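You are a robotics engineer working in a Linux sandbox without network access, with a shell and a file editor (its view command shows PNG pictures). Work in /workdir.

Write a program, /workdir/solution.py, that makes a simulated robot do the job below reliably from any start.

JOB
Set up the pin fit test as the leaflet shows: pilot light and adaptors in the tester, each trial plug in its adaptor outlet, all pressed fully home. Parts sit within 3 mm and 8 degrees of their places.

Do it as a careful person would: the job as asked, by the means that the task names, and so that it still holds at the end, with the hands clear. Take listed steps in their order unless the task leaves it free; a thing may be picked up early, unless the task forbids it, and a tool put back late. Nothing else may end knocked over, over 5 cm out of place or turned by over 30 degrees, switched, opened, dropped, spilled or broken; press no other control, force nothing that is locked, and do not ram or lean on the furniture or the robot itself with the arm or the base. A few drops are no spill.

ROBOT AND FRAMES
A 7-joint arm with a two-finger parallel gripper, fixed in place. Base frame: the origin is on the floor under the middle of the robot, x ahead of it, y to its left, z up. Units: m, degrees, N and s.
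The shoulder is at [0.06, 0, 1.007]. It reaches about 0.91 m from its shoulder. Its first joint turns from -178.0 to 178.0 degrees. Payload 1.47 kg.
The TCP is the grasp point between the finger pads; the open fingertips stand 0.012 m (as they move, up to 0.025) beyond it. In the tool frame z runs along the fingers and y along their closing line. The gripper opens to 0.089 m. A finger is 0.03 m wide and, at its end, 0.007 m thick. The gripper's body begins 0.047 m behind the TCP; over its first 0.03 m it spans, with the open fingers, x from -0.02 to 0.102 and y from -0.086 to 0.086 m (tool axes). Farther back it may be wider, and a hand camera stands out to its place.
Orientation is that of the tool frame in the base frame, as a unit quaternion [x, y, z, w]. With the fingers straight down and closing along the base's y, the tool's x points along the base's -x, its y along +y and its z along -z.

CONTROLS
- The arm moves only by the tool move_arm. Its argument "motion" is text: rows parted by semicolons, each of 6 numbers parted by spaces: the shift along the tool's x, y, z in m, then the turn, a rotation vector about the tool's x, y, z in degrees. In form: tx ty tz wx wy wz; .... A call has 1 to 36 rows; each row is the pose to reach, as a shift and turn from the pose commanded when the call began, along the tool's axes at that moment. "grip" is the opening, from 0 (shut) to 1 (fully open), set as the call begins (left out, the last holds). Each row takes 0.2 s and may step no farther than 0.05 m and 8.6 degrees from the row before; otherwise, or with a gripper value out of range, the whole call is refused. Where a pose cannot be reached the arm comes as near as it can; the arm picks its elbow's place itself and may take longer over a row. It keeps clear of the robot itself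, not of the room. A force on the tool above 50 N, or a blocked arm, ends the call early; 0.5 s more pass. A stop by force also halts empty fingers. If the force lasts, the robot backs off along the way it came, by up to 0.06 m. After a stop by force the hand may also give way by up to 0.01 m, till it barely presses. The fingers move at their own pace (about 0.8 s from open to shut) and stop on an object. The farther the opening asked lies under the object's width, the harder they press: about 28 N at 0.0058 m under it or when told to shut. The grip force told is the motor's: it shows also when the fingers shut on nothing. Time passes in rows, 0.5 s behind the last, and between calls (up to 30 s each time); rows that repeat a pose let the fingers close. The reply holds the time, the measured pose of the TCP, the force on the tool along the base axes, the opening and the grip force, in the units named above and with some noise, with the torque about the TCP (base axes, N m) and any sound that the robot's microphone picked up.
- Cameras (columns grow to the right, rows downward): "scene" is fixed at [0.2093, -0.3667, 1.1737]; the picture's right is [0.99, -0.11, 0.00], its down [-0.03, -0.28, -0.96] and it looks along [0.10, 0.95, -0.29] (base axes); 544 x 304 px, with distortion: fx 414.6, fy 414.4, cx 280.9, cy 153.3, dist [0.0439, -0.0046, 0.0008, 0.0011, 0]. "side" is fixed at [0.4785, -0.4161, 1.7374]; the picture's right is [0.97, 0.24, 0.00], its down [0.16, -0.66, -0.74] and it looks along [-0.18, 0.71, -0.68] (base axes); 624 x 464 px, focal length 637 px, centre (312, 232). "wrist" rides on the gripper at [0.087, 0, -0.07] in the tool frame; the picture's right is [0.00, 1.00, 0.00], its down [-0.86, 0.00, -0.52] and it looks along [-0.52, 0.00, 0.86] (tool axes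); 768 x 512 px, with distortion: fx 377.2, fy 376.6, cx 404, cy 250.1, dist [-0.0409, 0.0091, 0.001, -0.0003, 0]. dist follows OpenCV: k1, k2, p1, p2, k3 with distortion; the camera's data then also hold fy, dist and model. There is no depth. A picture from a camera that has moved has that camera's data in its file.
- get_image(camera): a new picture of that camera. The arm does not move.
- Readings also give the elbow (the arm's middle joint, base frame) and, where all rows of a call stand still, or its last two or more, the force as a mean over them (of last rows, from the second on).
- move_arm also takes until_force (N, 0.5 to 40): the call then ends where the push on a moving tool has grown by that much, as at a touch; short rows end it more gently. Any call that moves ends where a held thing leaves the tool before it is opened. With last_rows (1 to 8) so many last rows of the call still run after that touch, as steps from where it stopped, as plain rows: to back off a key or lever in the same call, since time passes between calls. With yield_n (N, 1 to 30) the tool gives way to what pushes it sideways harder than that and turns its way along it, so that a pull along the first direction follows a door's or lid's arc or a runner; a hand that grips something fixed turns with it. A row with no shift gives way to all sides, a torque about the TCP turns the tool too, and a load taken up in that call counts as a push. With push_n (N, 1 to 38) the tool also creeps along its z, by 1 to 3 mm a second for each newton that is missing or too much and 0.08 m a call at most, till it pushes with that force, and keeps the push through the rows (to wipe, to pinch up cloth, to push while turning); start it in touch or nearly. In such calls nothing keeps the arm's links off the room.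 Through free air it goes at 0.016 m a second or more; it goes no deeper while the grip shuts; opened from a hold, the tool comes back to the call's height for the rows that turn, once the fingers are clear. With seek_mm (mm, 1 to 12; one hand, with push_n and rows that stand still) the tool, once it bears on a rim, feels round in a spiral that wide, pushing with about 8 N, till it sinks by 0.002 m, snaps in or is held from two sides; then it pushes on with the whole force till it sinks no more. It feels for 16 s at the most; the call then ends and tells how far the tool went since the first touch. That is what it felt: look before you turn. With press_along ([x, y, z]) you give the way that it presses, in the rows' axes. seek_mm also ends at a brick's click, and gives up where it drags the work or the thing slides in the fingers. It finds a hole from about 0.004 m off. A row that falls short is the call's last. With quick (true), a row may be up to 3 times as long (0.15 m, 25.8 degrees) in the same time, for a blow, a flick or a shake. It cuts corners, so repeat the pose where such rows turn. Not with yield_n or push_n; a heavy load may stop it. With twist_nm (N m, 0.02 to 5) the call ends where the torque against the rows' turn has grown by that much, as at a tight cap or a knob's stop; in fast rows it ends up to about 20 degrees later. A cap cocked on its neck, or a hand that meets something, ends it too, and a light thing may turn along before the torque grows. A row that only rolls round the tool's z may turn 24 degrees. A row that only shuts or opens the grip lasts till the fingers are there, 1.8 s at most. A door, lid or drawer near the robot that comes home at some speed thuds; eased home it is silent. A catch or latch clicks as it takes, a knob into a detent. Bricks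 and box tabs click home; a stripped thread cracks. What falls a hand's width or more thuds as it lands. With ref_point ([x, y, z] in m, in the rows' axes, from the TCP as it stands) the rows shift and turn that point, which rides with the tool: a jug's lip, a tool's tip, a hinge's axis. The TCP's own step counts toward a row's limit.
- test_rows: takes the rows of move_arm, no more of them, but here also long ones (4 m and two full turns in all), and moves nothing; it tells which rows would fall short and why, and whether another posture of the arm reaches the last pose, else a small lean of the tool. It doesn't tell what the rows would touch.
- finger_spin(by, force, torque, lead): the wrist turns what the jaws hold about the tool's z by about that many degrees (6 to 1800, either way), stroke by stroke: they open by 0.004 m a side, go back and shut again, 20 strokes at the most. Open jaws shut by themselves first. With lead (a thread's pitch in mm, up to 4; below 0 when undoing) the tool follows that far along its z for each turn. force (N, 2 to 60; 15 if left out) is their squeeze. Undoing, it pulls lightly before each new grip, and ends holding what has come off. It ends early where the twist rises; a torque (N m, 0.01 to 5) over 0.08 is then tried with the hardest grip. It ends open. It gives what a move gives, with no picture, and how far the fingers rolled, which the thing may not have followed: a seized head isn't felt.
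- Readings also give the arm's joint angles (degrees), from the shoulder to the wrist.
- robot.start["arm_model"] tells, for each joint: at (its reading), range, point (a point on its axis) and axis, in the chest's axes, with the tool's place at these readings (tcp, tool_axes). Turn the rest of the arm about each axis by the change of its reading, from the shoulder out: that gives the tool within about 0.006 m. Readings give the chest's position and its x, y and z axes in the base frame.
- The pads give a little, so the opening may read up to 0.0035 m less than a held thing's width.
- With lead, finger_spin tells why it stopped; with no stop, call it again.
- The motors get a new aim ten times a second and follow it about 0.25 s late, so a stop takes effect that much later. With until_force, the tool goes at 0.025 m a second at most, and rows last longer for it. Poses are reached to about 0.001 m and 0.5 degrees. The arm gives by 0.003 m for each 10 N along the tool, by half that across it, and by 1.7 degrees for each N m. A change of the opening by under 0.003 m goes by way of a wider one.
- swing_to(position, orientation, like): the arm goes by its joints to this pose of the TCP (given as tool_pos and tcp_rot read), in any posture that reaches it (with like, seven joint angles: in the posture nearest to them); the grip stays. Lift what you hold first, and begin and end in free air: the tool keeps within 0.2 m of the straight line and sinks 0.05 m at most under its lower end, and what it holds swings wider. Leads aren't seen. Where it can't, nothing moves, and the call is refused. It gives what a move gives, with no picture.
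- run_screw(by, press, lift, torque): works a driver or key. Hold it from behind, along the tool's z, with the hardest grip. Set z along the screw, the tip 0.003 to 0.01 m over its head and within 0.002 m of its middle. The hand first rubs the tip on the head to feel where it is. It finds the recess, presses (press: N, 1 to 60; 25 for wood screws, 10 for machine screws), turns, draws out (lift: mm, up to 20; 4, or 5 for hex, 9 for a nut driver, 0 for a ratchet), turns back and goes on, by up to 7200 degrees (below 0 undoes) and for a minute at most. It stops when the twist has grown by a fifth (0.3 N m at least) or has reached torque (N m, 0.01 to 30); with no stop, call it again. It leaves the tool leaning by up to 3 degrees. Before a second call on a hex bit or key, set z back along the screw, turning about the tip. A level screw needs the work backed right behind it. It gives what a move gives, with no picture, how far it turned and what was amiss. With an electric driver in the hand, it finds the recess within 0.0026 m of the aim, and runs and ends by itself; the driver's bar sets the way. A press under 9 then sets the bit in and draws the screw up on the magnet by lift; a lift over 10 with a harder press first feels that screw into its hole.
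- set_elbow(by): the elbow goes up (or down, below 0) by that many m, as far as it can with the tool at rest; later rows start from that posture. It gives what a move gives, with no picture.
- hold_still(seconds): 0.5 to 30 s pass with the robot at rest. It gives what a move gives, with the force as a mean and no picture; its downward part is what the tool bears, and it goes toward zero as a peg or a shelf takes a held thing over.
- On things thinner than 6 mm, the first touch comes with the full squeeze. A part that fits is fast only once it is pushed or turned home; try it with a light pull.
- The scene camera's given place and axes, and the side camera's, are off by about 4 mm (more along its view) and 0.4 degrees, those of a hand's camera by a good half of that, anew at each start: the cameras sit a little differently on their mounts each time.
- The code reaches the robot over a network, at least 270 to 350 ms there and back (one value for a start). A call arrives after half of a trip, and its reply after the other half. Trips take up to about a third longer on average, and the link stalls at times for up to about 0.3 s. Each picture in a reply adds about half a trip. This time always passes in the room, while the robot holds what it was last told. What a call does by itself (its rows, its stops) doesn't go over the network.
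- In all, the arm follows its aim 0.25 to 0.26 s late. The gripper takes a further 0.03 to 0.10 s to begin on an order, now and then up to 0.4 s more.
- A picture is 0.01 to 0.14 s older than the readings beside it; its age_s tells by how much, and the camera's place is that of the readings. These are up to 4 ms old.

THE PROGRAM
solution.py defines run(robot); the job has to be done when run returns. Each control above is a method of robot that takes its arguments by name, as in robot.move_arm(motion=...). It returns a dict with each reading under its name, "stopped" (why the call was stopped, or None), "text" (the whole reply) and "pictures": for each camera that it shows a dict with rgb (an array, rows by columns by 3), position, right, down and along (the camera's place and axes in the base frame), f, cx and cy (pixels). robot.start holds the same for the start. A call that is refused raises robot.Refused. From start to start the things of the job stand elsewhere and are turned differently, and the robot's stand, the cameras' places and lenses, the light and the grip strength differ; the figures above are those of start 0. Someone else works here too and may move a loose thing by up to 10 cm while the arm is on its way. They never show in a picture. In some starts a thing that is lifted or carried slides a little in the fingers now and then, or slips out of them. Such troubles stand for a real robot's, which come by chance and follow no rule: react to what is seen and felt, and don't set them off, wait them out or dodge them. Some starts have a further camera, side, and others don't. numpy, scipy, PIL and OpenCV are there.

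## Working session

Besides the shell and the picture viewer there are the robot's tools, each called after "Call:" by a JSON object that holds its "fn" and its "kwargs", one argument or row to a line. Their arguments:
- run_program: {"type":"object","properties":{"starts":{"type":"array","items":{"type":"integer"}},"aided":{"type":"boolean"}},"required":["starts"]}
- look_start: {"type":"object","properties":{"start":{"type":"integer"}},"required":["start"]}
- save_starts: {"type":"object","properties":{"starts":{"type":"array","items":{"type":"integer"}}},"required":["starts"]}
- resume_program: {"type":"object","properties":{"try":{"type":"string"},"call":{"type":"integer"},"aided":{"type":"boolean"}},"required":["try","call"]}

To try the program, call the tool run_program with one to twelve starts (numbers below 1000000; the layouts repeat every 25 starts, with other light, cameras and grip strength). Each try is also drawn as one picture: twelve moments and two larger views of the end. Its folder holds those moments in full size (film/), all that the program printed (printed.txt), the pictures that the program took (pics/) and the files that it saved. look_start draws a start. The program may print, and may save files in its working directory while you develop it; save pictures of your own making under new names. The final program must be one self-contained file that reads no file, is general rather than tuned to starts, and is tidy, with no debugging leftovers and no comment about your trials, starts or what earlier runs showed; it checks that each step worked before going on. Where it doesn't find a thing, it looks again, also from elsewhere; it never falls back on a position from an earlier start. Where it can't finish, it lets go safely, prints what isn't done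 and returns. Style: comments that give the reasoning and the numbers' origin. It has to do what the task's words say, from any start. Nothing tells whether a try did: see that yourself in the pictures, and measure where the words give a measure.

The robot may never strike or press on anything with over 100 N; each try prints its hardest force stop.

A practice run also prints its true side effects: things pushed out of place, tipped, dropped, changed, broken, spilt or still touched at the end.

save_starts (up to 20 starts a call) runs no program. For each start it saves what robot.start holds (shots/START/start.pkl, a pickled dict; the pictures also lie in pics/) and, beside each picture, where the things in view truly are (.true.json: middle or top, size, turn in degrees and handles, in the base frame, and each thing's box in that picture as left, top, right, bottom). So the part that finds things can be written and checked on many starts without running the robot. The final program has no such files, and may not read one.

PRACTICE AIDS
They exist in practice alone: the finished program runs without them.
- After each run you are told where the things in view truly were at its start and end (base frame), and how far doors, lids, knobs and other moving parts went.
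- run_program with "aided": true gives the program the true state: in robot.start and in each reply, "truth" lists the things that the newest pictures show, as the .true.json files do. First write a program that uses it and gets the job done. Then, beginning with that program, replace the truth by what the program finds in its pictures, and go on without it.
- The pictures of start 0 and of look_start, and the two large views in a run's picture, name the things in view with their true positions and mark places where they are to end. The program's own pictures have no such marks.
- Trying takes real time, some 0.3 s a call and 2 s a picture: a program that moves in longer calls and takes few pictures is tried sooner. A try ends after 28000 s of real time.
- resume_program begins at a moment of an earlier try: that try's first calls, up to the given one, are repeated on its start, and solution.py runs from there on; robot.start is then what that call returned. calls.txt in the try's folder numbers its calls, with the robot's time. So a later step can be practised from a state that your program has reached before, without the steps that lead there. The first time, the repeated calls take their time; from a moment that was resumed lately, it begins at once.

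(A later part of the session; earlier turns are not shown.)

```bash
cd /workdir; cat src/40_arm.py; cat src/70_eye.py; cat dev/t36.py dev/replay.py dev/lib.py
```

```text
# ---------------------------------------------------------------- moving

class Trouble(Exception):
    """A step did not work out; the caller looks again and plans anew."""


class NoWay(Trouble):
    """A move can't be made; nothing has moved."""


class Arm:
    """Sends the moves and keeps the newest readings."""

    GIVE = 0.45 * MM  # per newton; the arm gives 0.4 to 0.8 mm, so steps of this size never overshoot

    def __init__(self, robot):
        self.robot, self.kin = robot, Kinematics(robot.start)
        self.heard, self.tare, self.bias = "", np.zeros(3), np.zeros(6)
        self.read(robot.start)

    def misreading(self, rot):
        """What tool_pos lacks of the fingers' true place: a shift fixed in the base and one fixed in the tool."""
        return self.bias[:3] + rot @ self.bias[3:]

    @property
    def tool(self):
        return shifted(self.reading, self.misreading(self.reading[:3, :3]))

    def read(self, reply):
        self.reply = reply
        self.reading = pose(Rotation.from_quat(reply["tcp_rot"]).as_matrix(), reply["tool_pos"])
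        self.joints, self.gap = np.array(reply["joint angles"]), reply["finger_gap"]
        self.force = np.array(reply.get("mean force", reply["force"])) - self.tare
        self.heard += str(reply.get("heard", ""))

    def call(self, control, **arguments):
        try:
            self.read(control(**arguments))
        except self.robot.Refused as refusal:
            raise NoWay(f"move refused: {refusal}") from refusal
        return not self.reply["stopped"]

    def rows(self, steps, **options):
        """One call of move_arm, with steps as (shift, turn in radians); tells whether it ran to its end."""
        text = "; ".join(" ".join(f"{x:.5f}" for x in np.r_[step[:3], np.degrees(step[3:])]) for step in steps)
        return self.call(self.robot.move_arm, motion=text, **options) and "out of reach" not in self.reply["text"]

    def wait(self, count=2, **options):
        return self.rows([np.zeros(6)] * count, **options)

    def open_to(self, gap):
        self.wait(1, grip=float(np.clip(gap / FULL_GAP, 0, 1)))

    def zero_force(self):
        self.wait(3)
        self.tare, self.force = self.tare + self.force, np.zeros(3)

    def shift(self, by, stride=0.005, **options):
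        """Shift the commanded pose by a vector in the base's axes."""
        count = int(np.clip(np.ceil(np.linalg.norm(by) / stride), 1, 36))
        return self.rows([np.r_[by @ self.reading[:3, :3] * (i + 1) / count, 0, 0, 0] for i in range(count)], **options)

    def creep(self, target, stride, limit=3.0):
        """Go straight to a pose in short steps, unless a force of `limit` is met first; tells whether it got there.

        The steps are made by the joints, which land within 0.4 mm where rows end up to 2 mm off.
        The arm is so soft that a step into something adds only 2 N a millimetre."""
        start = self.tool[:3, 3]
        for place in np.linspace(start, target[:3, 3], int(np.linalg.norm(target[:3, 3] - start) // stride) + 2)[1:]:
            step = pose(target[:3, :3], place)
            try:
                self.swing(step, self.kin.follow(step[None], self.joints[None])[0][0])
            except NoWay:
                self.shift(place - self.tool[:3, 3])
            if np.linalg.norm(self.force) > limit and self.wait(3) and np.linalg.norm(self.force) > limit:
                return False
        return True

    def bear(self, push, floor=-np.inf, rounds=14):
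        """Press down with a force, giving way sideways, or stop at a height. With no push, this takes all load off the tool."""
        for _ in range(rounds):
            excess, left = self.force - push * UP, self.tool[2, 3] - floor
            if np.linalg.norm(excess) < 1 + 0.04 * push or left < 0.3 * MM:
                break
            step = np.clip(self.GIVE * excess, [-0.003, -0.003, -min(0.005, left + 0.3 * MM)], [0.003, 0.003, 0.012])
            step = np.r_[step @ self.tool[:3, :3], 0, 0, 0]
            if not self.rows([step / 2, step, step, step]):
                break

    def push_down(self, push, count, **options):
        """Leave the pressing to the robot's own force control, for so many rows."""
        self.wait(count, push_n=push, press_along=(-UP @ self.tool[:3, :3]).round(4).tolist(), **options)

    def room(self, joints, boxes, obstacles):
        """For postures: how near the hand, or the forearm (65 mm round its axis), comes to the obstacles."""
        tool, points, _ = self.kin.chain(joints)
        forearm = points[:, 3, None] + np.linspace(0, 1, 6)[:, None] * (points[:, 5] - points[:, 3])[:, None]
        return np.minimum(boxes.clearance(tool, obstacles), obstacles.gap_to_points(forearm).min(1) - 0.065)

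    def level_ways(self, goal, load):
        """Ways on which a point that rides with the tool keeps to a straight line, as low as may be.

        A carried part so stays over the table, where it does no harm if it slips."""
        seeds = np.linspace(self.joints, goal, int(np.abs(goal - self.joints).max() // 25) + 2)
        tools = self.kin.chain(seeds)[0]
        points = carry(tools, load)
        for lift in (0, 0.02, 0.045, 0.08, 0.12):
            line = np.linspace(points[0], points[-1], len(seeds)) + lift * UP
            joints, reached = self.kin.follow(shifted(tools, line - points), seeds)
            # With joint 6 near zero a small shift can whirl the wrist round; such ways are left out.
            if reached.all() and np.isfinite(self.kin.strain(joints)).all() and np.abs(joints - seeds)[:, 4].max() < 25:
                yield [*(joints if lift else joints[1:-1]), goal]

    def joint_ways(self, goal):
        """Ways on which the joints go straight, or by way of postures raised at the shoulder."""
        yield [goal]
        for lift, bend in ((7, 0), (14, 0), (22, 0), (22, 15), (32, 15), (45, 25)):
            raised = np.array([0, -lift, 0, bend, 0, lift - bend, 0])
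            yield [(self.joints + goal) / 2 + raised, goal]
            yield [self.joints + raised, goal + raised, goal]

    def roundabout_ways(self, goal, boxes, obstacles):
        """Ways for awkward postures: straight up at both ends, and between them by one of many scattered postures."""
        ends = np.array([self.joints, goal])
        for lift in (0.06, 0.14):
            high, reached = self.kin.follow(shifted(self.kin.chain(ends)[0], lift * UP), ends)
            high = np.where((reached & np.isfinite(self.kin.strain(high)))[:, None], high, ends)
            halts = high.mean(0) + np.random.default_rng(0).normal(0, 22, (400, 7))
            halts = halts[np.isfinite(self.kin.strain(halts)) & (self.room(halts, boxes, obstacles) > 0.025)]
            for halt in halts[np.argsort(np.linalg.norm(halts - high.mean(0), axis=1))[:40]]:
                yield [high[0], halt, high[1], goal]

    def routes(self, goal, boxes, obstacles, load):
        """Lists of postures that lead to the goal through free air, the most direct first."""
        ends = self.room(np.array([self.joints, goal]), boxes, obstacles)
        for stops in itertools.chain(() if load is None else self.level_ways(goal, load), self.joint_ways(goal),
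                                     self.roundabout_ways(goal, boxes, obstacles)):
            fine = np.concatenate([np.linspace(a, b, int(np.abs(b - a).max() // 1.5) + 4) for a, b in zip([self.joints] + stops, stops)])
            # Near either end the way may be as tight as that end is; elsewhere 15 mm are kept.
            tool = self.kin.chain(fine)[0]
            need = np.minimum(0.015, np.minimum(ends[0] + 0.2 * distance(tool, tool[0]),
                                                ends[1] + 0.2 * distance(tool, tool[-1])) - 4 * MM)
            inside = (fine > self.kin.range[:, 0]).all() and (fine < self.kin.range[:, 1]).all()
            if inside and (self.room(fine, boxes, obstacles) > need).all():
                yield stops

    def travel(self, target, goal, boxes, obstacles, load=None):
        """Go through free air to a pose, in the given posture. Where a swing is refused, the next route is tried."""
        for refused in range(3):
            stops = next(itertools.islice(self.routes(goal, boxes, obstacles, load), refused, None), None)
            if stops is None:
                break
            try:
                for stop in stops:
                    # Short legs keep each swing well inside the bounds under which it is refused.
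                    tool = self.kin.chain(np.linspace(self.joints, stop, 9))[0][:, :3, 3]
                    bow = np.linalg.norm(tool - np.linspace(tool[0], tool[-1], 9), axis=1).max()
                    for joints in np.linspace(self.joints, stop, int(np.sqrt(bow / 0.045)) + 2)[1:]:
                        self.swing(target if np.allclose(joints, goal) else self.kin.chain(joints[None])[0][0], joints)
                return
            except NoWay:
                print("   refused")  # DEBUG
                continue
        raise NoWay("no free way for the arm")

    def swing(self, target, joints):
        position = target[:3, 3] - self.misreading(target[:3, :3])
        if not self.call(self.robot.swing_to, position=position.tolist(), like=joints.tolist(),
                         orientation=Rotation.from_matrix(target[:3, :3]).as_quat().tolist()):
            raise Trouble(f"swing stopped: {self.reply['stopped']}")


# ---------------------------------------------------------------- looking

DOWNWARD = np.diag([-1.0, 1.0, -1.0])


def leaning(leans, headings, rolls):
    """Tool orientations: pointing down, rolled about its z, then leant towards each heading."""
    tips = [(0, 0)] + [(lean, heading) for lean in leans for heading in headings]
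    return np.array([about("z", heading) @ about("y", -lean) @ about("z", roll) @ DOWNWARD
                     for lean, heading in tips for roll in rolls])


def bearing(heading, rise):
    return about("z", heading) @ about("y", -rise) @ [1.0, 0.0, 0.0]


class Eye:
    """The hand's camera: where to put it, and pictures with its seat on the hand corrected."""

    TURNS = leaning((15, 30, 45), range(0, 360, 30), range(0, 360, 30))
    # Things are looked at 12 degrees off the picture's middle, where the fingers never cover them.
    RAY = np.array([-np.sin(np.radians(19)), 0, np.cos(np.radians(19))])

    def __init__(self, arm):
        self.arm, self.slip, self.gain, self.pairs = arm, np.eye(4), None, []
        camera = camera_frame(arm.robot.start["pictures"]["wrist"])
        self.seat = pose((inverse(arm.tool) @ camera)[:3, :3], CAMERA_SEAT)
        self.compare(camera)

    def compare(self, camera):
        """The camera's given places agree with one another to 0.2 mm, but tool_pos strays from them by up to 3 mm: fit that."""
        self.pairs.append((self.arm.reading, camera))
        readings, cameras = (np.array(column) for column in zip(*self.pairs))
        slope = np.concatenate([np.broadcast_to(np.eye(3), (len(readings), 3, 3)), readings[:, :3, :3]], 2).reshape(-1, 6)
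        misses = (cameras @ inverse(self.seat) - readings)[:, :3, 3].ravel()
        self.arm.bias = np.linalg.solve(slope.T @ slope + 0.01 * np.eye(6), slope.T @ misses)

    def balance(self, views, kit):
        """Even out the camera's exposure and colour cast, by the plain parts of the tester's outer plates."""
        points = carry(kit, np.array([(side * x, y, 0) for side in (-1, 1) for x in (57, 66, 75) for y in (0, 10, 20, 28)]) * MM)
        whites = np.concatenate([sample(view.raw, view.project(points))[view.sees(view.project(points))] for view in views])
        self.gain = WHITE / np.maximum(np.median(whites, 0), 30)
        for view in views:
            view.gain = self.gain

    def find_fingers(self, views):
        """Correct the camera's seat by where the open fingers show: in the mean of many pictures they stand dark on grey."""
        view, mean = views[0], np.mean([view.rgb.mean(-1) for view in views], 0, dtype=np.float32)
        # The outer sides and the ends of both fingers, on the face that is turned to the camera.
        marks = ([((15, side * 53.05, z), (0, side, 0)) for side in (-1, 1) for z in range(-1, 10)]
                 + [((15, side * y, 12.45), (0, 0, 1)) for side in (-1, 1) for y in np.arange(48.5, 52, 0.5)])
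        points, outward = (np.array(column, float) for column in zip(*marks))
        points, shift = points * MM, np.zeros(3)
        ray = points - carry(inverse(view.tool), view.eye)
        slope = outward - np.outer(np.sum(outward * ray, 1) / ray[:, 0], [1, 0, 0])
        for reach in (3 * MM, 1.5 * MM):
            places = np.linspace(-reach, reach, 41)
            profile = sample(mean, view.project(carry(view.tool, (points + shift)[:, None] + places[:, None] * outward[:, None])))
            offset, _ = peak(ndimage.gaussian_filter1d(profile, 6 * MM / reach, order=1), places)
            step = np.linalg.lstsq(slope, offset, rcond=None)[0]
            shift += step
        print("fingers", (shift / MM).round(2), np.std(offset - slope @ step).round(5))  # DEBUG
        if np.std(offset - slope @ step) < 0.4 * MM:
            self.seat = pose(at=-shift) @ self.seat

    def view_of(self, picture, gap):
        view = View(picture, camera_frame(picture) @ inverse(self.seat), self.gain)
        view.mount(self.slip)
        in_sight = fingers(gap) + Boxes(palm(gap).frames[:4], palm(gap).halves[:4])
        for corners in view.project(in_sight.at(view.tool).corners()).reshape(-1, 8, 2):
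            cv2.fillConvexPoly(view.clear, cv2.convexHull(np.round(corners).astype(np.int32)), 0)
        return view

    def snap(self):
        # The arm creeps on for some tenths of a second, and a picture is older than its readings.
        self.arm.wait(1)
        picture = self.arm.robot.get_image(camera="wrist")["pictures"]["wrist"]
        self.compare(camera_frame(picture))
        return self.view_of(picture, self.arm.gap)

    def look(self, target, span, dislike, obstacles, hiders):
        """Take a picture of a point from `span` away, or as much farther as the hand needs.

        dislike(directions from the point) rates the choices. Returns None if the arm can take none."""
        towards, boxes = -self.TURNS @ self.RAY, hand(self.arm.gap)
        spans = span + np.array([0, 0.012, 0.025, 0.04, 0.06, 0.09])
        tools = pose(self.TURNS, target + spans[:, None, None] * towards - self.TURNS @ self.seat[:3, 3])
        clear = boxes.clearance(tools, obstacles).reshape(len(spans), -1) > 0.013
        tools, spans = tools[clear.argmax(0), np.arange(len(towards))], spans[clear.argmax(0)]
        cost = dislike(towards) + 3 * hiders.hide(target, target + spans[:, None] * towards) + (spans - span) / 0.03
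        free = np.nonzero(clear.any(0))[0]
        free = free[np.argsort(cost[free])[:200]]
        joints, strain = self.arm.kin.solve(tools[free])
        cost = cost[free] + 0.6 * strain + np.abs(joints - self.arm.joints).max(1) / 250
        for i in np.argsort(cost)[:6]:
            if np.isfinite(cost[i]) and self.arm.room(joints[i:i + 1], boxes, obstacles)[0] > 0.012:
                try:
                    self.arm.travel(tools[free[i]], joints[i], boxes, obstacles)
                    return self.snap()
                except NoWay:
                    continue
        return None


exec(open('/workdir/dev/replay.py').read())
run,name,homes=sys.argv[1],sys.argv[2],sys.argv[3].split(',')
D=trace('/workdir/runs/'+run); L=D['log']
I=[i for i,l in enumerate(L) if l['tag']=='fit' and l['name']==name and l['ok']]
for i in I[1:int(sys.argv[4])]:
    job,P=job_at(D,i,homes); part=P[name]; pl=job.planner(part); goals=job.goals(part); start=part.place
    t=time.time()
    anyhow=np.ones(len(pl.holds.flaw),bool)
    taking=pl.rate(start,anyhow)+pl.holds.flaw
    direct=[pl.best(taking+pl.rate_outlet(g,np.isfinite(taking)),start,'outlet',g)[0] for g in goals]
    raw=[(taking+pl.rate_outlet(g,np.isfinite(taking))).min() for g in goals]
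    plan=pl.plan(start,goals)
    print(i,round(L[i]['score'],2),*describe(job,part.shape,start),'direct',np.round(direct,2),np.round(raw,2),'taking',taking.min().round(2))
    if plan and plan[2].kind!='outlet':
        place=plan[2].place
        tk=pl.rate(place,anyhow)+pl.holds.flaw
        print('      ->',plan[2].kind,*describe(job,part.shape,place),'onward',np.round([pl.best(tk+pl.rate_outlet(g,np.isfinite(tk)),place,'outlet',g)[0] for g in goals],2),round(time.time()-t,1))
exec(open('/workdir/dev/lib.py').read())
def job_at(D,i,homes=()):
    """A job with the parts as they were known at log index i."""
    L=D['log']
    arm=Arm.__new__(Arm); arm.kin=Kinematics(D['start']); arm.bias=np.zeros(6)
    c=[l for l in L[:i] if l['tag']=='call'][-1]; arm.joints=c['q']; arm.reading=c['tool']; arm.gap=c['gap']
    job=Job.__new__(Job); job.arm=arm; job.parts=leaflet_steps(); job.eye=D['eye']; job.set_kit(D['kit'],[0.015]); job.held=None
    P={p.name:p for p in job.parts}
    for l in L[:i+1]:
        if l['tag']=='fit' and l['ok']: P[l['name']].put(l['place']); P[l['name']].merit=l['score']
    for p in job.parts:
        if p.colour in homes: p.put(job.goals(p)[0]); p.home=True
    return job,P
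def describe(job,shape,place):
    k=inverse(job.kit)@place
    return (carry(k,shape.middle)/MM).round().astype(int).tolist(), 'z',k[:3,2].round(2).tolist(),'y',k[:3,1].round(2).tolist()
import glob,pickle,time,sys,json,os
for f in sorted(glob.glob('/workdir/src/*.py')): exec(compile(open(f).read(),f,'exec'))
sys.path.insert(0,'/workdir/dev')
from mont import mont,crop
np.set_printoptions(suppress=True,precision=4,linewidth=170)
def rect(v,B,z,x0,x1,y0,y1,s):
    X,Y=np.meshgrid(np.arange(x0,x1,s),np.arange(y1,y0,-s))
    P=np.stack([X,Y,np.full_like(X,z)],-1)*MM@B[:3,:3].T+B[:3,3]
    uv=v.project(P).astype(np.float32)
    return np.clip(cv2.remap(v.rgb,uv[...,0],uv[...,1],cv2.INTER_CUBIC),0,255).astype(np.uint8)
def grid(im,x0,x1,y0,y1,s,step=10,lab=20):
    im=im.copy()
    for x in np.arange(np.ceil(x0/step)*step,x1,step):
        for y in np.arange(np.ceil(y0/step)*step,y1,step):
            cv2.circle(im,(int(round((x-x0)/s)),int(round((y1-y)/s))),1,(255,0,255),-1)
    for x in np.arange(np.ceil(x0/lab)*lab,x1,lab): cv2.putText(im,'%d'%x,(int((x-x0)/s)-10,12),0,0.4,(255,255,0),1)
    for y in np.arange(np.ceil(y0/lab)*lab,y1,lab): cv2.putText(im,'%d'%y,(0,int((y1-y)/s)+4),0,0.4,(255,255,0),1)
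    return im
def load(path):
    D=pickle.load(open(path,'rb'))
    class Fake: pass
    e=Eye.__new__(Eye); e.seat=D['seat']; e.slip=D['slip']; e.gain=D.get('gain',1.0)
    for l in D['log']:
        l['pic']['rgb']=cv2.imdecode(l['pic']['rgb'],1); l['view']=e.view_of(l['pic'],l['gap'])
    D['eye']=e
    return D
def truekit(D):
    k=D['kit']; yaw=round(np.degrees(np.arctan2(k[1,0],k[0,0]))/45)*45
    R=about('z',yaw); p=k[:3,3]@R
    p=np.array([np.round((p[0]-0.04)/0.05)*0.05+0.04,np.round((p[1]-0.010)/0.05)*0.05+0.0102,0.7983])
    return pose(R,R@p)
def truths(D):
    out={}
    T=truekit(D); fix=D['kit']@inverse(T)
    for l in [D['start']]+D['log']:
        for t in l['truth']:
            if any(k in t['name'] for k in ('trial','adaptor','pilot')):
                out[t['name']]=dict(t,c=carry(fix,np.array(t['centre'])))
    return out
def cut(v,c,half=0.05,size=400):
    uv=v.project(c); r=half*v.focal[0]/((c-v.eye)@v.frame[:3,2])
    s=size/(2*r)
    M=np.array([[s,0,size/2-s*uv[0]],[0,s,size/2-s*uv[1]]])
    return np.clip(cv2.warpAffine(v.rgb,M,(size,size),flags=cv2.INTER_CUBIC),0,255).astype(np.uint8),M
def tile(ims,n):
    ims=list(ims)
    while len(ims)%n: ims.append(np.zeros_like(ims[0]))
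    return np.vstack([np.hstack(ims[i:i+n]) for i in range(0,len(ims),n)])
def save(name,im): cv2.imwrite('/workdir/v/'+name+'.png',im[...,::-1])
NAMES={'orange pilot light':('orange',PILOT),'white twin adaptor':('white',ADAPTOR),'black twin adaptor':('black',ADAPTOR),
 'blue trial plug':('blue',PLUG),'green trial plug':('green',PLUG),'yellow trial plug':('yellow',PLUG),'red trial plug':('red',PLUG)}
def overlay(v,shape,P,half=0.045,size=300,c=None):
    c=carry(P,shape.middle) if c is None else c
    im,M=cut(v,c,half,size)
    at,out,kind,_=shape.contour(carry(inverse(P),v.eye)[None],160)
    uv=v.project(carry(P,at[0]))@M[:,:2].T+M[:,2]
    for p,k in zip(uv,kind[0]): cv2.circle(im,(int(round(p[0]*4)),int(round(p[1]*4))),3,[(255,0,255),(0,255,255),(255,255,0),(0,255,0)][k],-1,cv2.LINE_AA,2)
    return im
def box_centre(shape):
    c=shape.solid.corners(); return (c.min(0)+c.max(0))/2
def logs(s): return load(sorted(glob.glob(f'/workdir/runs/0[01]*_start{s}/log.pkl'))[-1])
def trace(path):
    D=pickle.load(open(path+'/trace.pkl','rb'))
    e=Eye.__new__(Eye); e.seat=D['seat']; e.slip=D['slip']; e.gain=D.get('gain',1.0); D['eye']=e
    def view(i):
        l=D['log'][i]; return e.view_of(dict(l['pic'],rgb=cv2.imdecode(l['pic']['rgb'],1)),l['gap'])
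    D['view']=view
    return D
PARTS={p.name:p for p in leaflet_steps()}
def draw(im,M,v,shape,P,col):
    at,out,kind,_=shape.contour(carry(inverse(P),v.eye)[None],200)
    for p in v.project(carry(P,at[0]))@M[:,:2].T+M[:,2]: cv2.circle(im,(int(round(p[0]*4)),int(round(p[1]*4))),3,col,-1,cv2.LINE_AA,2)
```

```bash
cd /workdir; cat src/55_shapes.py src/60_parts.py
```

```text
# ---------------------------------------------------------------- the parts' shapes, in mm
# A part's frame: origin between the blades on the face that seats, x from blade to blade, z up.

BLADE = 15.6  # length; a blade is 6.3 wide and 1.5 thick, as on any flat two-pin plug
RIM, CREASE, PIN, MARK = range(4)  # kinds of edge: the body's outline, a fold, a blade's outline, a slot or hole


def ball(count):
    """Evenly spread directions, on a Fibonacci spiral."""
    z, turn = 1 - (2 * np.arange(count) + 1) / count, np.arange(count) * np.pi * (3 - np.sqrt(5))
    return np.c_[np.sqrt(1 - z * z) * np.cos(turn), np.sqrt(1 - z * z) * np.sin(turn), z]


def slab(half_y, *levels):
    """Corners of a piece that is symmetric in x and y, from (half width, height) pairs."""
    return [(sx * x, sy * half_y, z) for x, z in levels for sx in (-1, 1) for sy in (-1, 1)]


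def lathe(*levels, sides=24):
    return [(r * np.cos(a), r * np.sin(a), z) for r, z in levels for a in np.arange(sides) * 2 * np.pi / sides]


def blades():
    side = [(3.15, 0), (3.15, 1.6 - BLADE), (1.9, -BLADE)]
    return [([(at + dx, s * y, z) for y, z in side for s in (-1, 1) for dx in (-0.75, 0.75)], 0, PIN)
            for at in (-PIN_HALF_SPAN, PIN_HALF_SPAN)]


def frame_on_top(x, y, half_x, half_y, z):
    return [(x - half_x, y - half_y, z), (x + half_x, y - half_y, z), (x + half_x, y + half_y, z), (x - half_x, y + half_y, z)], UP


class Shape:
    """A part as convex pieces with rounded edges, and the edges that it shows from any side.

    pieces: (corners of the core, radius that rounds it, kind); marks: (closed outline, its face's normal);
    body: boxes round all but the blades; twins: turns about the body's middle that leave it looking much the same."""

    SPACING = 1.5 * MM
    SIDES = ball(600)  # 8 degrees apart

    def __init__(self, pieces, marks, body, twins):
        self.body = body
        self.solid = body + Boxes.spanning((-7.1, 7.1, -3.2, 3.2, -BLADE, 0))
        hulls = [ConvexHull(np.array(corners) * MM) for corners, _, _ in pieces]
        self.planes = [np.unique(hull.equations.round(6), axis=0) - [0, 0, 0, radius * MM]
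                       for hull, (_, radius, _) in zip(hulls, pieces)]
        rows = []
        for index, (hull, (_, radius, kind)) in enumerate(zip(hulls, pieces)):
            for i, k in np.argwhere(hull.neighbors > np.arange(hull.nsimplex)[:, None]):
                normals = hull.equations[[i, hull.neighbors[i, k]], :3]
                if angle_between(*normals) > 2:
                    rows += self.along(*hull.points[np.delete(hull.simplices[i], k)], *normals, radius * MM, kind, index)
        for corners, normal in marks:
            corners = np.array(corners) * MM
            for a, b in zip(corners, np.roll(corners, 1, 0)):
                rows += self.along(a, b, normal, normal, 0, MARK, -1)
        self.edges = [np.array(column) for column in zip(*rows)]
        # Edges where two pieces join are no edges of the part.
        points, radius, owner = self.edges[0], self.edges[5], self.edges[7]
        joint = np.any([(self.depth(planes, points) + radius < 0.05 * MM) & (owner != i) & (owner >= 0)
                        for i, planes in enumerate(self.planes)], 0)
        self.edges = [column[~joint] for column in self.edges]
        corners = body.corners()
        self.middle, self.top = (corners.min(0) + corners.max(0)) / 2, corners[:, 2].max()
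        self.twins = pose(at=self.middle) @ pose(twins) @ pose(at=-self.middle)
        # Points well inside the body: from any side they fall on its colour.
        cloud = np.random.default_rng(0).uniform(corners.min(0), corners.max(0), (600, 3))
        self.core = cloud[np.min([self.depth(planes, cloud) for planes in self.planes], 0) < -2 * MM][:24]
        self.skin = self.edges[0] + self.edges[5][:, None] * unit(self.edges[2] + self.edges[3])

    def sketches(self):
        """The contour from each of SIDES, at a usual viewing distance."""
        batches = [self.contour(self.middle + 0.22 * sides, 40) for sides in np.split(self.SIDES, 20)]
        return [np.concatenate(column) for column in zip(*batches)]

    def along(self, a, b, first, second, radius, kind, owner):
        length = np.linalg.norm(b - a)
        count = int(np.ceil(length / self.SPACING))
        return [(a + (b - a) * (i + 0.5) / count, unit(b - a), first, second, length / count, radius, kind, owner)
                for i in range(count)]

    @staticmethod
    def depth(planes, points):
        return (points @ planes[:, :3].T + planes[:, 3]).max(-1)

    def contour(self, eyes, count, kinds=(RIM, CREASE, PIN, MARK)):
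        """For each eye (in the part's frame), points spread over the edges it sees.

        Returns the points, their outward directions across the line of sight, their kinds, and the length each stands for."""
        points, tangent, first, second, length, radius, kind, owner = self.edges
        facing = [eyes @ normal.T - np.sum(points * normal, 1) for normal in (first, second)]
        outline = (facing[0] > 0) != (facing[1] > 0)
        # A fold or mark counts when its faces are turned 12 degrees (0.2) or more to the eye.
        fold = (np.minimum(*facing) > 0.2 * np.linalg.norm(eyes - self.middle, axis=1)[:, None]) & (
            (kind == MARK) | (kind == RIM) & (np.sum(first * second, 1) < 0.5))
        e, n = np.nonzero(outline | fold)
        sort = np.where(fold[e, n] & (kind[n] == RIM), CREASE, kind[n])
        ray = unit(eyes[e] - points[n])
        out = np.cross(tangent[n], ray)
        weight = length[n] * np.linalg.norm(out, axis=1) * np.isin(sort, kinds)
        bisector = unit(first[n] + second[n])
        out = unit(out) * np.where(np.sum(out * bisector, 1) < 0, -1, 1)[:, None]
        at = points[n] + radius[n, None] * np.where((sort == CREASE)[:, None], bisector, out)
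        # Lines of sight are tested 0.3 mm outside the outline, as they would else graze the next piece.
        start = at + 0.3 * MM * (out + ray)
        for index, planes in enumerate(self.planes):
            i = np.nonzero((weight > 0) & (owner[n] != index) & (sort != MARK))[0]
            height, rate = planes[:, :3] @ start[i].T + planes[:, 3:], planes[:, :3] @ ray[i].T
            meet = -height / np.where(rate == 0, 1e-9, rate)
            weight[i[np.where(rate < 0, meet, 0).max(0) < np.where(rate < 0, 1, meet).min(0)]] = 0
        total = np.bincount(e, weight, len(eyes))
        wanted = (np.cumsum(total) - total)[:, None] + total[:, None] * (np.arange(count) + 0.5) / count
        pick = np.minimum(np.searchsorted(np.cumsum(weight), wanted), len(e) - 1)
        return at[pick], out[pick], sort[pick], total / count


HALF_TURNS = np.array([np.eye(3), about("z", 180), about("x", 180), about("y", 180)])

# Sizes were measured in rectified pictures of the parts; a core is the size less its rounding.
PLUG = Shape([(slab(6.65, (12.45, 1.2), (12.5, 24.8), (8, 31)), 1.2, RIM),
              (slab(6.65, (8, 31), (7.3, 34)), 1.2, RIM), (slab(6.65, (7.3, 34), (7.5, 37.5)), 1.2, RIM),
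              (slab(6.65, (7.5, 37.5), (10.6, 41.5)), 1.2, RIM), *blades()],
             [frame_on_top(0, 0, 4.8, 3.2, 42.7)]
             + [([(x, s * 7.85, 19.7 + y) for x, y, _ in lathe((3, 0), sides=10)], np.array([0.0, s, 0])) for s in (-1, 1)],
             Boxes.spanning((-13.8, 13.8, -7.9, 7.9, 0, 27), (-11.7, 11.7, -7.9, 7.9, 27, 42.7)), HALF_TURNS[:1])
ADAPTOR_TOP, ADAPTOR_PITCH = 26.6, 34
ADAPTOR = Shape([([(x, y + 17, z) for x, y, z in slab(30.1, (15.15, 2.8), (15.15, ADAPTOR_TOP - 2.8))], 2.8, RIM), *blades()],
                [frame_on_top(x, y, 1.5, 4.1, ADAPTOR_TOP) for x in (-PIN_HALF_SPAN, PIN_HALF_SPAN) for y in (0, ADAPTOR_PITCH)],
                Boxes.spanning((-18, 18, -16, 50, 0, ADAPTOR_TOP)), HALF_TURNS)
PILOT = Shape([(lathe((13, 0.9), (13, 20.9)), 0.9, RIM),
               (lathe((10.1, 21.8), (10.1, 23.8), (9.3, 27.6), (7.2, 31), (3.8, 33.1), (0.5, 33.7), sides=16), 0, RIM), *blades()],
              [], Boxes.spanning((-14, 14, -6, 6, 0, 21.8), (-6, 6, -14, 14, 0, 21.8), (-11, 11, -11, 11, 0, 21.8), (-8, 8, -8, 8, 21.8, 33.7)),
              about("z", np.arange(0, 180, 4)))


# ---------------------------------------------------------------- finding the parts

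def ramp(value, zero, one):
    return np.clip((value - zero) / (one - zero), 0, 1)


def likeness(rgb, colour):
    """How well each pixel's colour suits a part, from 0 to 1."""
    hue, saturation, value = np.moveaxis(cv2.cvtColor(np.maximum(rgb, 1e-3).astype(np.float32), cv2.COLOR_RGB2HSV), -1, 0)
    if colour == "white":
        return ramp(saturation, 0.42, 0.25) * ramp(value, 60, 120) * np.maximum(ramp(saturation, 0.24, 0.14), ramp(np.abs(hue - 165), 35, 55))
    if colour == "black":
        return ramp(value, 150, 70) * ramp(saturation * value, 38, 22) * np.maximum(ramp(saturation, 0.2, 0.12), ramp(np.abs(hue - 155), 30, 50))
    middle, width, least = HUES[colour]
    return ramp(np.abs((hue - middle + 180) % 360 - 180), width + 8, width) * ramp(saturation, least - 0.15, least + 0.05) * ramp(value, 10, 25)


HUES = {"red": (0, 9, 0.5), "orange": (28, 9, 0.65), "yellow": (49, 7, 0.62), "green": (139, 13, 0.43), "blue": (216, 10, 0.55)}


def edge_tensor(rgb, blur=1.0):
    """Gradient products (xx, xy, yy) summed over the colours. The root evens out light and dark places."""
    image = cv2.GaussianBlur(16 * np.sqrt(np.maximum(rgb, 0) + 4), (0, 0), blur)
    dx, dy = cv2.Sobel(image, -1, 1, 0, ksize=1) / 2, cv2.Sobel(image, -1, 0, 1, ksize=1) / 2
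    return np.stack([(dx * dx).mean(-1), (dx * dy).mean(-1), (dy * dy).mean(-1)], -1)


def edge_strength(tensor, normal):
    """The gradient across an edge of this normal, less that along it."""
    x, y = normal[..., 0], normal[..., 1]
    crossing = tensor[..., 0] * x * x + 2 * tensor[..., 1] * x * y + tensor[..., 2] * y * y
    return np.sqrt(np.maximum(crossing - 3 * (tensor[..., 0] + tensor[..., 2] - crossing), 0))


def tint(view, colour):
    return likeness(cv2.GaussianBlur(view.rgb, (0, 0), 0.7), colour)


@functools.lru_cache(5)
def evidence(view, colour):
    """A view's edge tensor and likeness to a colour, as one four-channel image."""
    return np.dstack([edge_tensor(view.rgb), tint(view, colour)])


# Where a part's middle can be: over the table, whose edges run 35 mm outside the board's front and right side,
# but not in the tent behind the leaflet.
SPACE = np.stack(np.meshgrid(np.arange(-410, 310, 4), np.arange(-198, 150, 4), np.arange(TABLE_Z + 7, 34, 4), indexing="ij"), -1) * MM
HEADROOM = (GROUND + PACKS + Boxes.spanning((LEAFLET_ENDS[0], 280, -4, 308, -120, 1)).at(LEAFLET_PLANE)).gap_to_points(SPACE)
OPEN_SPACE = HEADROOM > 6 * MM
CLOTH = Boxes.spanning(*[(*patch, TABLE_Z - 1, TABLE_Z) for patch in (
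    (-1500, -260, -192, 900), (-260, 295, -192, -155), (260, 295, -155, 900), (-260, 260, 55, 900))])
BACKDROPS = {"black": CLOTH, "white": LEAFLET + TESTER, "yellow": PACKS, "blue": PACKS}


def votes(view, shape, colour, kit):
    """For each cell of OPEN_SPACE that the view sees: how much of a ball there, as thick as the part, has its colour."""
    if view.cells is None:
        points = carry(kit, SPACE[OPEN_SPACE])
        pixels = view.project(points).astype(np.float32)
        seen = view.sees(pixels)
        seen[seen] = ~(TESTER + LEAFLET).at(kit).hide(view.eye, points[seen])
        view.cells = pixels[seen], (view.focal[0] / ((points[seen] - view.eye) @ view.frame[:3, 2])).astype(np.float32), seen
    pixels, scale, seen = view.cells
    # A colour tells less where the scene behind the cell has it too.
    eye = carry(inverse(kit), view.eye).astype(np.float32)
    usual = BACKDROPS.get(colour, Boxes()).hide(eye, eye + 2 * (SPACE[OPEN_SPACE][seen].astype(np.float32) - eye))
    like = tint(view, colour)
    if colour == "black":
        # The cloth is nearly as dark, but has light dashes all over; the slots' rims are thinner than those.
        grey = cv2.medianBlur(np.clip(view.rgb.mean(-1), 0, 255).astype(np.uint8), 5)
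        dashes = ramp(np.log((grey + 10.0) / (cv2.morphologyEx(grey, cv2.MORPH_OPEN, np.ones((11, 11))) + 10.0)), 0.1, 0.3)
        like = like * (1 - cv2.dilate(dashes, np.ones((7, 7))))
    sums, clear = cv2.integral((like * view.clear).astype(np.float32), sdepth=cv2.CV_32F), cv2.integral(view.clear, sdepth=cv2.CV_32F)
    half = (scale * (9 if shape is ADAPTOR else 6) * MM)[:, None]
    corners = [(np.clip(pixels + 0.5 + half * [x, y], 0, view.clear.shape[::-1]), x * y) for x in (-1, 1) for y in (-1, 1)]
    share = sum(sign * sample(sums, at) for at, sign in corners) / np.maximum(sum(sign * sample(clear, at) for at, sign in corners), 1)
    return np.log(0.1 + np.clip(share, 0, 1) ** 2 * np.where(usual, 0.4, 1)) - np.log(0.1), seen


def spot(shape, colour, views, kit, taken, count):
    """The places, outside the boxes `taken`, where most views show the colour: a list of (strength, place)."""
    total, sights = np.zeros((2, OPEN_SPACE.sum()), np.float32)
    for view in views:
        vote, seen = votes(view, shape, colour, kit)
        total[seen] += vote
        sights += seen
    volume = np.zeros(OPEN_SPACE.shape, np.float32)
    volume[OPEN_SPACE] = total / (sights + 0.7) / np.log(11)
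    volume = ndimage.gaussian_filter(volume * (HEADROOM > (11 if shape is ADAPTOR else 6) * MM), 1, mode="constant")
    places, strengths = carry(kit, SPACE[volume > 0.15]), volume[volume > 0.15]
    strengths[taken.gap_to_points(places) < 6 * MM] = 0
    found = []
    while len(found) < count and strengths.max(initial=0) > 0:
        # The middle of the strong cells round the strongest is nearer the part's middle than that cell is.
        apart = np.linalg.norm(places - places[strengths.argmax()], axis=1)
        weights = np.maximum(strengths - 0.8 * strengths.max(), 0) * (apart < 0.035)
        found.append((strengths.max(), np.average(places, 0, weights)))
        strengths[(apart < 0.015) | (np.linalg.norm(places - found[-1][1], axis=1) < 0.03)] = 0
    return found


def facing_frame(centre, eye):
    z = unit(eye - centre)
    x = unit(np.cross(UP + [1e-3, 0, 0], z))
    return pose(np.c_[x, np.cross(z, x), z], centre)


def all_turns(shape):
    """Orientations some 13 degrees apart; those that look alike are there once."""
    if shape is PILOT:
        rolls, ups = [0.0], ball(300)
    else:
        rolls, ups = np.arange(0, 180, 13.85), ball(260)
        ups = ups[ups[:, 2] > -0.1] if shape is ADAPTOR else ups
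    frames = np.array([facing_frame(np.zeros(3), up)[:3, :3] for up in ups])
    return (frames[:, None] @ about("z", np.array(rolls))).reshape(-1, 3, 3)


def search(shape, colour, views, centre, hiders, keep=40):
    """Try every orientation and place near a centre against the views' edges and colours: the best poses."""
    cell, fine, sectors, reach = 3 * MM, 5, 8, 0.021 if shape is ADAPTOR else 0.015
    turns, half = all_turns(shape), int(np.ceil(1.3 * reach / cell))
    size = half + 19  # a part reaches 19 cells from its middle at the most
    axis = (np.arange((2 * size + 1) * fine) - size * fine - fine // 2) * cell / fine
    steps = np.arange(-int(reach / cell), int(reach / cell) + 1) * cell
    shifts = np.stack(np.meshgrid(steps, steps, steps), -1).reshape(-1, 3)
    shifts = shifts[np.linalg.norm(shifts, axis=1) < 1.25 * reach]
    total = np.zeros((len(turns), len(shifts)), np.float32)
    for view in views:
        frame, span = facing_frame(centre, view.eye), np.linalg.norm(view.eye - centre)
        rgb, seen = plane_picture(view, frame, axis, axis)
        tensor, like = edge_tensor(rgb, 1.2), likeness(rgb, colour)
        # What is hidden even 15 mm nearer the eye than the centre counts neither way.
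        coarse = axis[fine // 2::fine]
        hidden = hiders.hide(view.eye, carry(frame, np.stack(np.broadcast_arrays(coarse, coarse[:, None], 0.015), -1) * [
            1 - 0.015 / span, 1 - 0.015 / span, 1]))
        seen = cv2.erode((seen & ~hidden.repeat(fine, 0).repeat(fine, 1)).astype(np.uint8), np.ones((7, 7)))
        layers = []
        for angle in np.arange(sectors) * np.pi / sectors:
            strength = edge_strength(tensor, np.array([np.cos(angle), np.sin(angle)], np.float32))
            layers.append(cv2.dilate(strength / (strength + 3), np.ones((5, 5))) - 0.35)
        # For points inside the outline, and just outside it. Shade and glare change white and black the most.
        layers += [layer * (1 if colour in HUES else 0.45) for layer in (1.5 * (like - 0.7), 0.6 * (0.5 - like))]
        layers = np.array([(cv2.blur(layer * seen, (fine, fine)) * 40)[fine // 2::fine, fine // 2::fine] for layer in layers]).astype(np.int8)
        windows = np.lib.stride_tricks.sliding_window_view(layers, (2 * half + 1,) * 2, (1, 2))
        local = frame[:3, :3].T @ turns
        points, out, kind, _ = (table[(local[:, 2] @ Shape.SIDES.T).argmax(1)] for table in shape.sketches)
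        normal = out @ np.swapaxes(local, 1, 2)
        sector = np.round(np.arctan2(normal[..., 1], normal[..., 0]) * sectors / np.pi).astype(int) % sectors
        core = np.broadcast_to(shape.core[:16], (len(turns), 16, 3))
        rim = np.argsort(kind != RIM, 1, kind="stable")[:, :20:2, None]
        points = np.concatenate([points, core, np.take_along_axis(points + 4 * MM * out, rim, 1)], 1)
        layer = np.concatenate([sector, np.full(core.shape[:2], sectors), np.full(rim.shape[:2], sectors + 1)], 1)
        points = (points - shape.middle) @ np.swapaxes(local, 1, 2)
        at = np.clip(np.round(points[..., :2] / (1 - points[..., 2:] / span) / cell).astype(int), -19, 19) + 19
        response = np.zeros((len(turns),) + windows.shape[-2:], np.int16)
        for k in range(layer.shape[1]):
            response += windows[layer[:, k], at[:, k, 1], at[:, k, 0]]
        moved = np.clip(np.round(shifts @ frame[:3, :2] / cell).astype(int), -half, half) + half
        total += response[:, moved[:, 1], moved[:, 0]]
    best, score = total.argmax(1), total.max(1)
    poses = pose(turns, centre + shifts[best]) @ pose(at=-shape.middle)
    chosen = []
    while len(chosen) < keep:
        chosen.append(score.argmax())
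        score[unlike(shape, poses, poses[chosen[-1]]) < 7 * MM] = -np.inf
    return poses[chosen]


def unlike(shape, poses, other):
    """How far apart poses are, as the way that the body's farthest point would go."""
    probes = shape.middle + (np.array([[0, 0, 0.025], [0, 0, -0.025]]) if shape is PILOT else 0.025 * np.r_[np.eye(3), -np.eye(3)])
    twins = other @ pose(at=shape.middle) @ pose(HALF_TURNS[:4 if shape is ADAPTOR else 2]) @ pose(at=-shape.middle)
    return np.linalg.norm(carry(poses, probes)[..., None, :, :] - carry(twins, probes), axis=-1).max(-1).min(-1)


TRUST = np.array([1.0, 0.25, 0.5, 1.0])  # by kind: folds are rounded and shine, blades mirror what is round them


def match_edges(shape, colour, view, poses, reach, hiders, count=80, kinds=(RIM, CREASE, PIN, MARK)):
    """Look across each edge of the posed shape, up to `reach`, for the edge in the picture.

    Returns points, outward directions, kinds, weights (0 where unseen), offsets to the edges found, and their clarity."""
    at, out, kind, length = shape.contour(carry(inverse(poses), view.eye), count, kinds)
    at, out = carry(poses, at), out @ np.swapaxes(poses[:, :3, :3], 1, 2)
    pixels = view.project(at)
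    step = view.project(at + MM * out) - pixels
    places = np.linspace(-1.15, 1.15, 17) * reach
    profile = sample(evidence(view, colour), pixels[..., None, :] + (places / MM)[:, None] * step[..., None, :])
    strength = edge_strength(profile, unit(step)[..., None, :])
    # The outline has the part's colour 1 mm inside it.
    inside = profile[..., np.maximum(np.arange(17) - max(1, round(MM / (places[1] - places[0]))), 0), 3]
    clarity = strength / (strength + 3) * np.where((kind == RIM)[..., None], 0.35 + 0.65 * inside, 1)
    crest = (strength >= np.roll(strength, 1, -1)) & (strength >= np.roll(strength, -1, -1))
    k = (clarity * crest * (1 - 0.4 * (places / reach) ** 2))[..., 1:-1].argmax(-1)[..., None] + 1
    offset = peak(np.take_along_axis(strength, k + np.arange(-1, 2), -1), places[7:10])[0] + places[k[..., 0]]
    seen = view.sees(pixels + step) & view.sees(pixels - step) & ~hiders.hide(view.eye, at)
    weight = seen * length[:, None] / MM * np.linalg.norm(step, axis=-1) * TRUST[kind]  # in pixels of edge
    return at, out, kind, weight, offset, np.take_along_axis(clarity * crest, k, -1)[..., 0]


def refine(shape, colour, views, poses, reaches, hiders, count=80, stiffness=None):
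    """Pull poses onto the edges in the views. `stiffness` (6 x 6, base axes, about the middle) holds them to where they began."""
    gone = np.zeros((len(poses), 6))
    hold = np.diag([1, 1, 1, 4e-4, 4e-4, 4e-4]) * 2.0
    for reach in reaches:
        middle = carry(poses, shape.middle)
        found = [match_edges(shape, colour, view, poses, reach * MM, hiders, count) for view in views]
        at, out, _, weight, offset, clarity = (np.concatenate(column, 1) for column in zip(*found))
        slope = np.concatenate([out, np.cross(at - middle[:, None], out)], -1)
        step = np.zeros_like(gone)
        for scale in (0.8, 0.5, 0.3):
            miss = offset - (slope @ step[..., None])[..., 0]
            pull = np.swapaxes(slope * (weight * clarity ** 2 / (1 + (miss / (scale * reach * MM)) ** 2) ** 2)[..., None], 1, 2)
            prior = np.zeros((6, 6)) if stiffness is None else stiffness
            step = np.linalg.solve(pull @ slope + hold + prior, pull @ offset[..., None] - prior @ gone[..., None])[..., 0]
        gone += step
        poses = pose(spin(step[:, 3:]), middle + step[:, :3]) @ shifted(poses, -middle)
    return poses


def support(shape, colour, views, poses, hiders, kinds=(RIM, CREASE, PIN, MARK), count=120):
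    """For each pose and view: the share of its edges that are found in place, and how many pixels of edge are in sight."""
    shares, sights = [], []
    for view in views:
        _, _, _, weight, offset, clarity = match_edges(shape, colour, view, poses, 1.6 * MM, hiders, count, kinds)
        sights.append(weight.sum(1))
        shares.append((weight * clarity * np.exp(-0.5 * (offset / (0.6 * MM)) ** 2)).sum(1) / np.maximum(sights[-1], 1e-9))
    return np.array(shares).T, np.array(sights).T


def filled(shape, colour, views, poses, hiders):
    """For each pose and view: how well the body's inside has the part's colour (nan where it is out of sight)."""
    points, out = carry(poses, shape.core), []
    for view in views:
        pixels = view.project(points)
        seen = view.sees(pixels) & ~hiders.hide(view.eye, points)
        like = sample(evidence(view, colour), pixels)[..., 3]
        out.append(np.where(seen.sum(1) > 5, (like * seen).sum(1) / np.maximum(seen.sum(1), 1), np.nan))
    return np.array(out).T


def spill(shape, colour, view, poses, hiders):
    """For each pose: along what share of its outline the part's colour goes on, 1.5 mm outside."""
    at, out, _, _ = shape.contour(carry(inverse(poses), view.eye), 80, (RIM,))
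    points = carry(poses, at + 1.5 * MM * out)
    seen = ~hiders.hide(view.eye, points)
    return (sample(evidence(view, colour), view.project(points))[..., 3] * seen).sum(1) / (seen.sum(1) + 1)


def sunk(shape, poses, kit):
    """How deep the posed parts reach into board, rests, tester or table; below 0 they hover by that much."""
    points = carry(inverse(kit) @ poses, shape.skin[::2])
    return np.where(HOLES.gap_to_points(points) < 0, 0, -GROUND.gap_to_points(points)).max(-1)


def pick_twin(shape, colour, views, guess, kit, hiders):
    """Of the poses in which the body looks the same, the one whose blades and slots are seen and have room.

    Also returns its lead over the best one that differs, in pixels of edge."""
    poses = guess @ shape.twins
    share, sight = support(shape, colour, views, poses, hiders, (PIN, MARK), 60)
    # A fifth of any outline finds an edge by chance.
    score = ((share - 0.2) * sight).sum(1) - 8 * np.maximum(sunk(shape, poses, kit) / MM - 2, 0)
    best = score.argmax()
    rivals = score[np.abs(turn_between(poses, poses[best]) - (90 if shape is PILOT else 180)) < 70]
    return poses[best], score[best] - rivals.max(initial=-np.inf)


def best_views(views, place, hiders, count):
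    """The views that show a place best: near, clear of fingers, and from different sides."""
    ring = place + 0.02 * ball(14)
    worth = np.array([np.mean(view.sees(view.project(ring)) & ~hiders.hide(view.eye, ring)) ** 2
                      / max(np.linalg.norm(view.eye - place), 0.15) for view in views])
    sides, chosen = np.array([view.eye - place for view in views]), []
    while len(chosen) < count and worth.max(initial=0) > 0.5:
        chosen.append(views[worth.argmax()])
        worth = worth * ramp(angle_between(sides, sides[worth.argmax()]), 0, 40)
    return chosen


def merit(shape, colour, views, poses, hiders):
    """How well poses explain the views: the share of edges found, marked down where the inside is the wrong colour."""
    share, sight = support(shape, colour, views, poses, hiders)
    share = share * (0.5 + 0.5 * ramp(np.nan_to_num(filled(shape, colour, views, poses, hiders), nan=0.5), 0.1, 0.6))
    return (share * sight).sum(1) / (sight.sum(1) + 20)


def fit_near(shape, colour, views, place, kit, hiders):
    """The pose near a place that suits the views best, and its merit."""
    views = best_views(views, place, hiders, 4)
    if len(views) < 2:
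        return 0.0, None
    poses = refine(shape, colour, views, search(shape, colour, views, place, hiders), (5, 4, 4, 3, 2), hiders, 50)
    poses = poses[np.argsort(-merit(shape, colour, views, poses, hiders))[:6]]
    poses = np.array([pick_twin(shape, colour, views, guess, kit, hiders)[0] for guess in poses])
    poses = refine(shape, colour, views, poses, (3, 3, 2, 2, 1.5), hiders)
    # A part can't be inside the ground, and only seldom lies on another part, clear of it.
    depth = sunk(shape, poses, kit)
    score = merit(shape, colour, views, poses, hiders) * ramp(depth, 12 * MM, 3 * MM) * (0.75 + 0.25 * ramp(depth, -10 * MM, -3 * MM))
    return score.max(), poses[score.argmax()]
```

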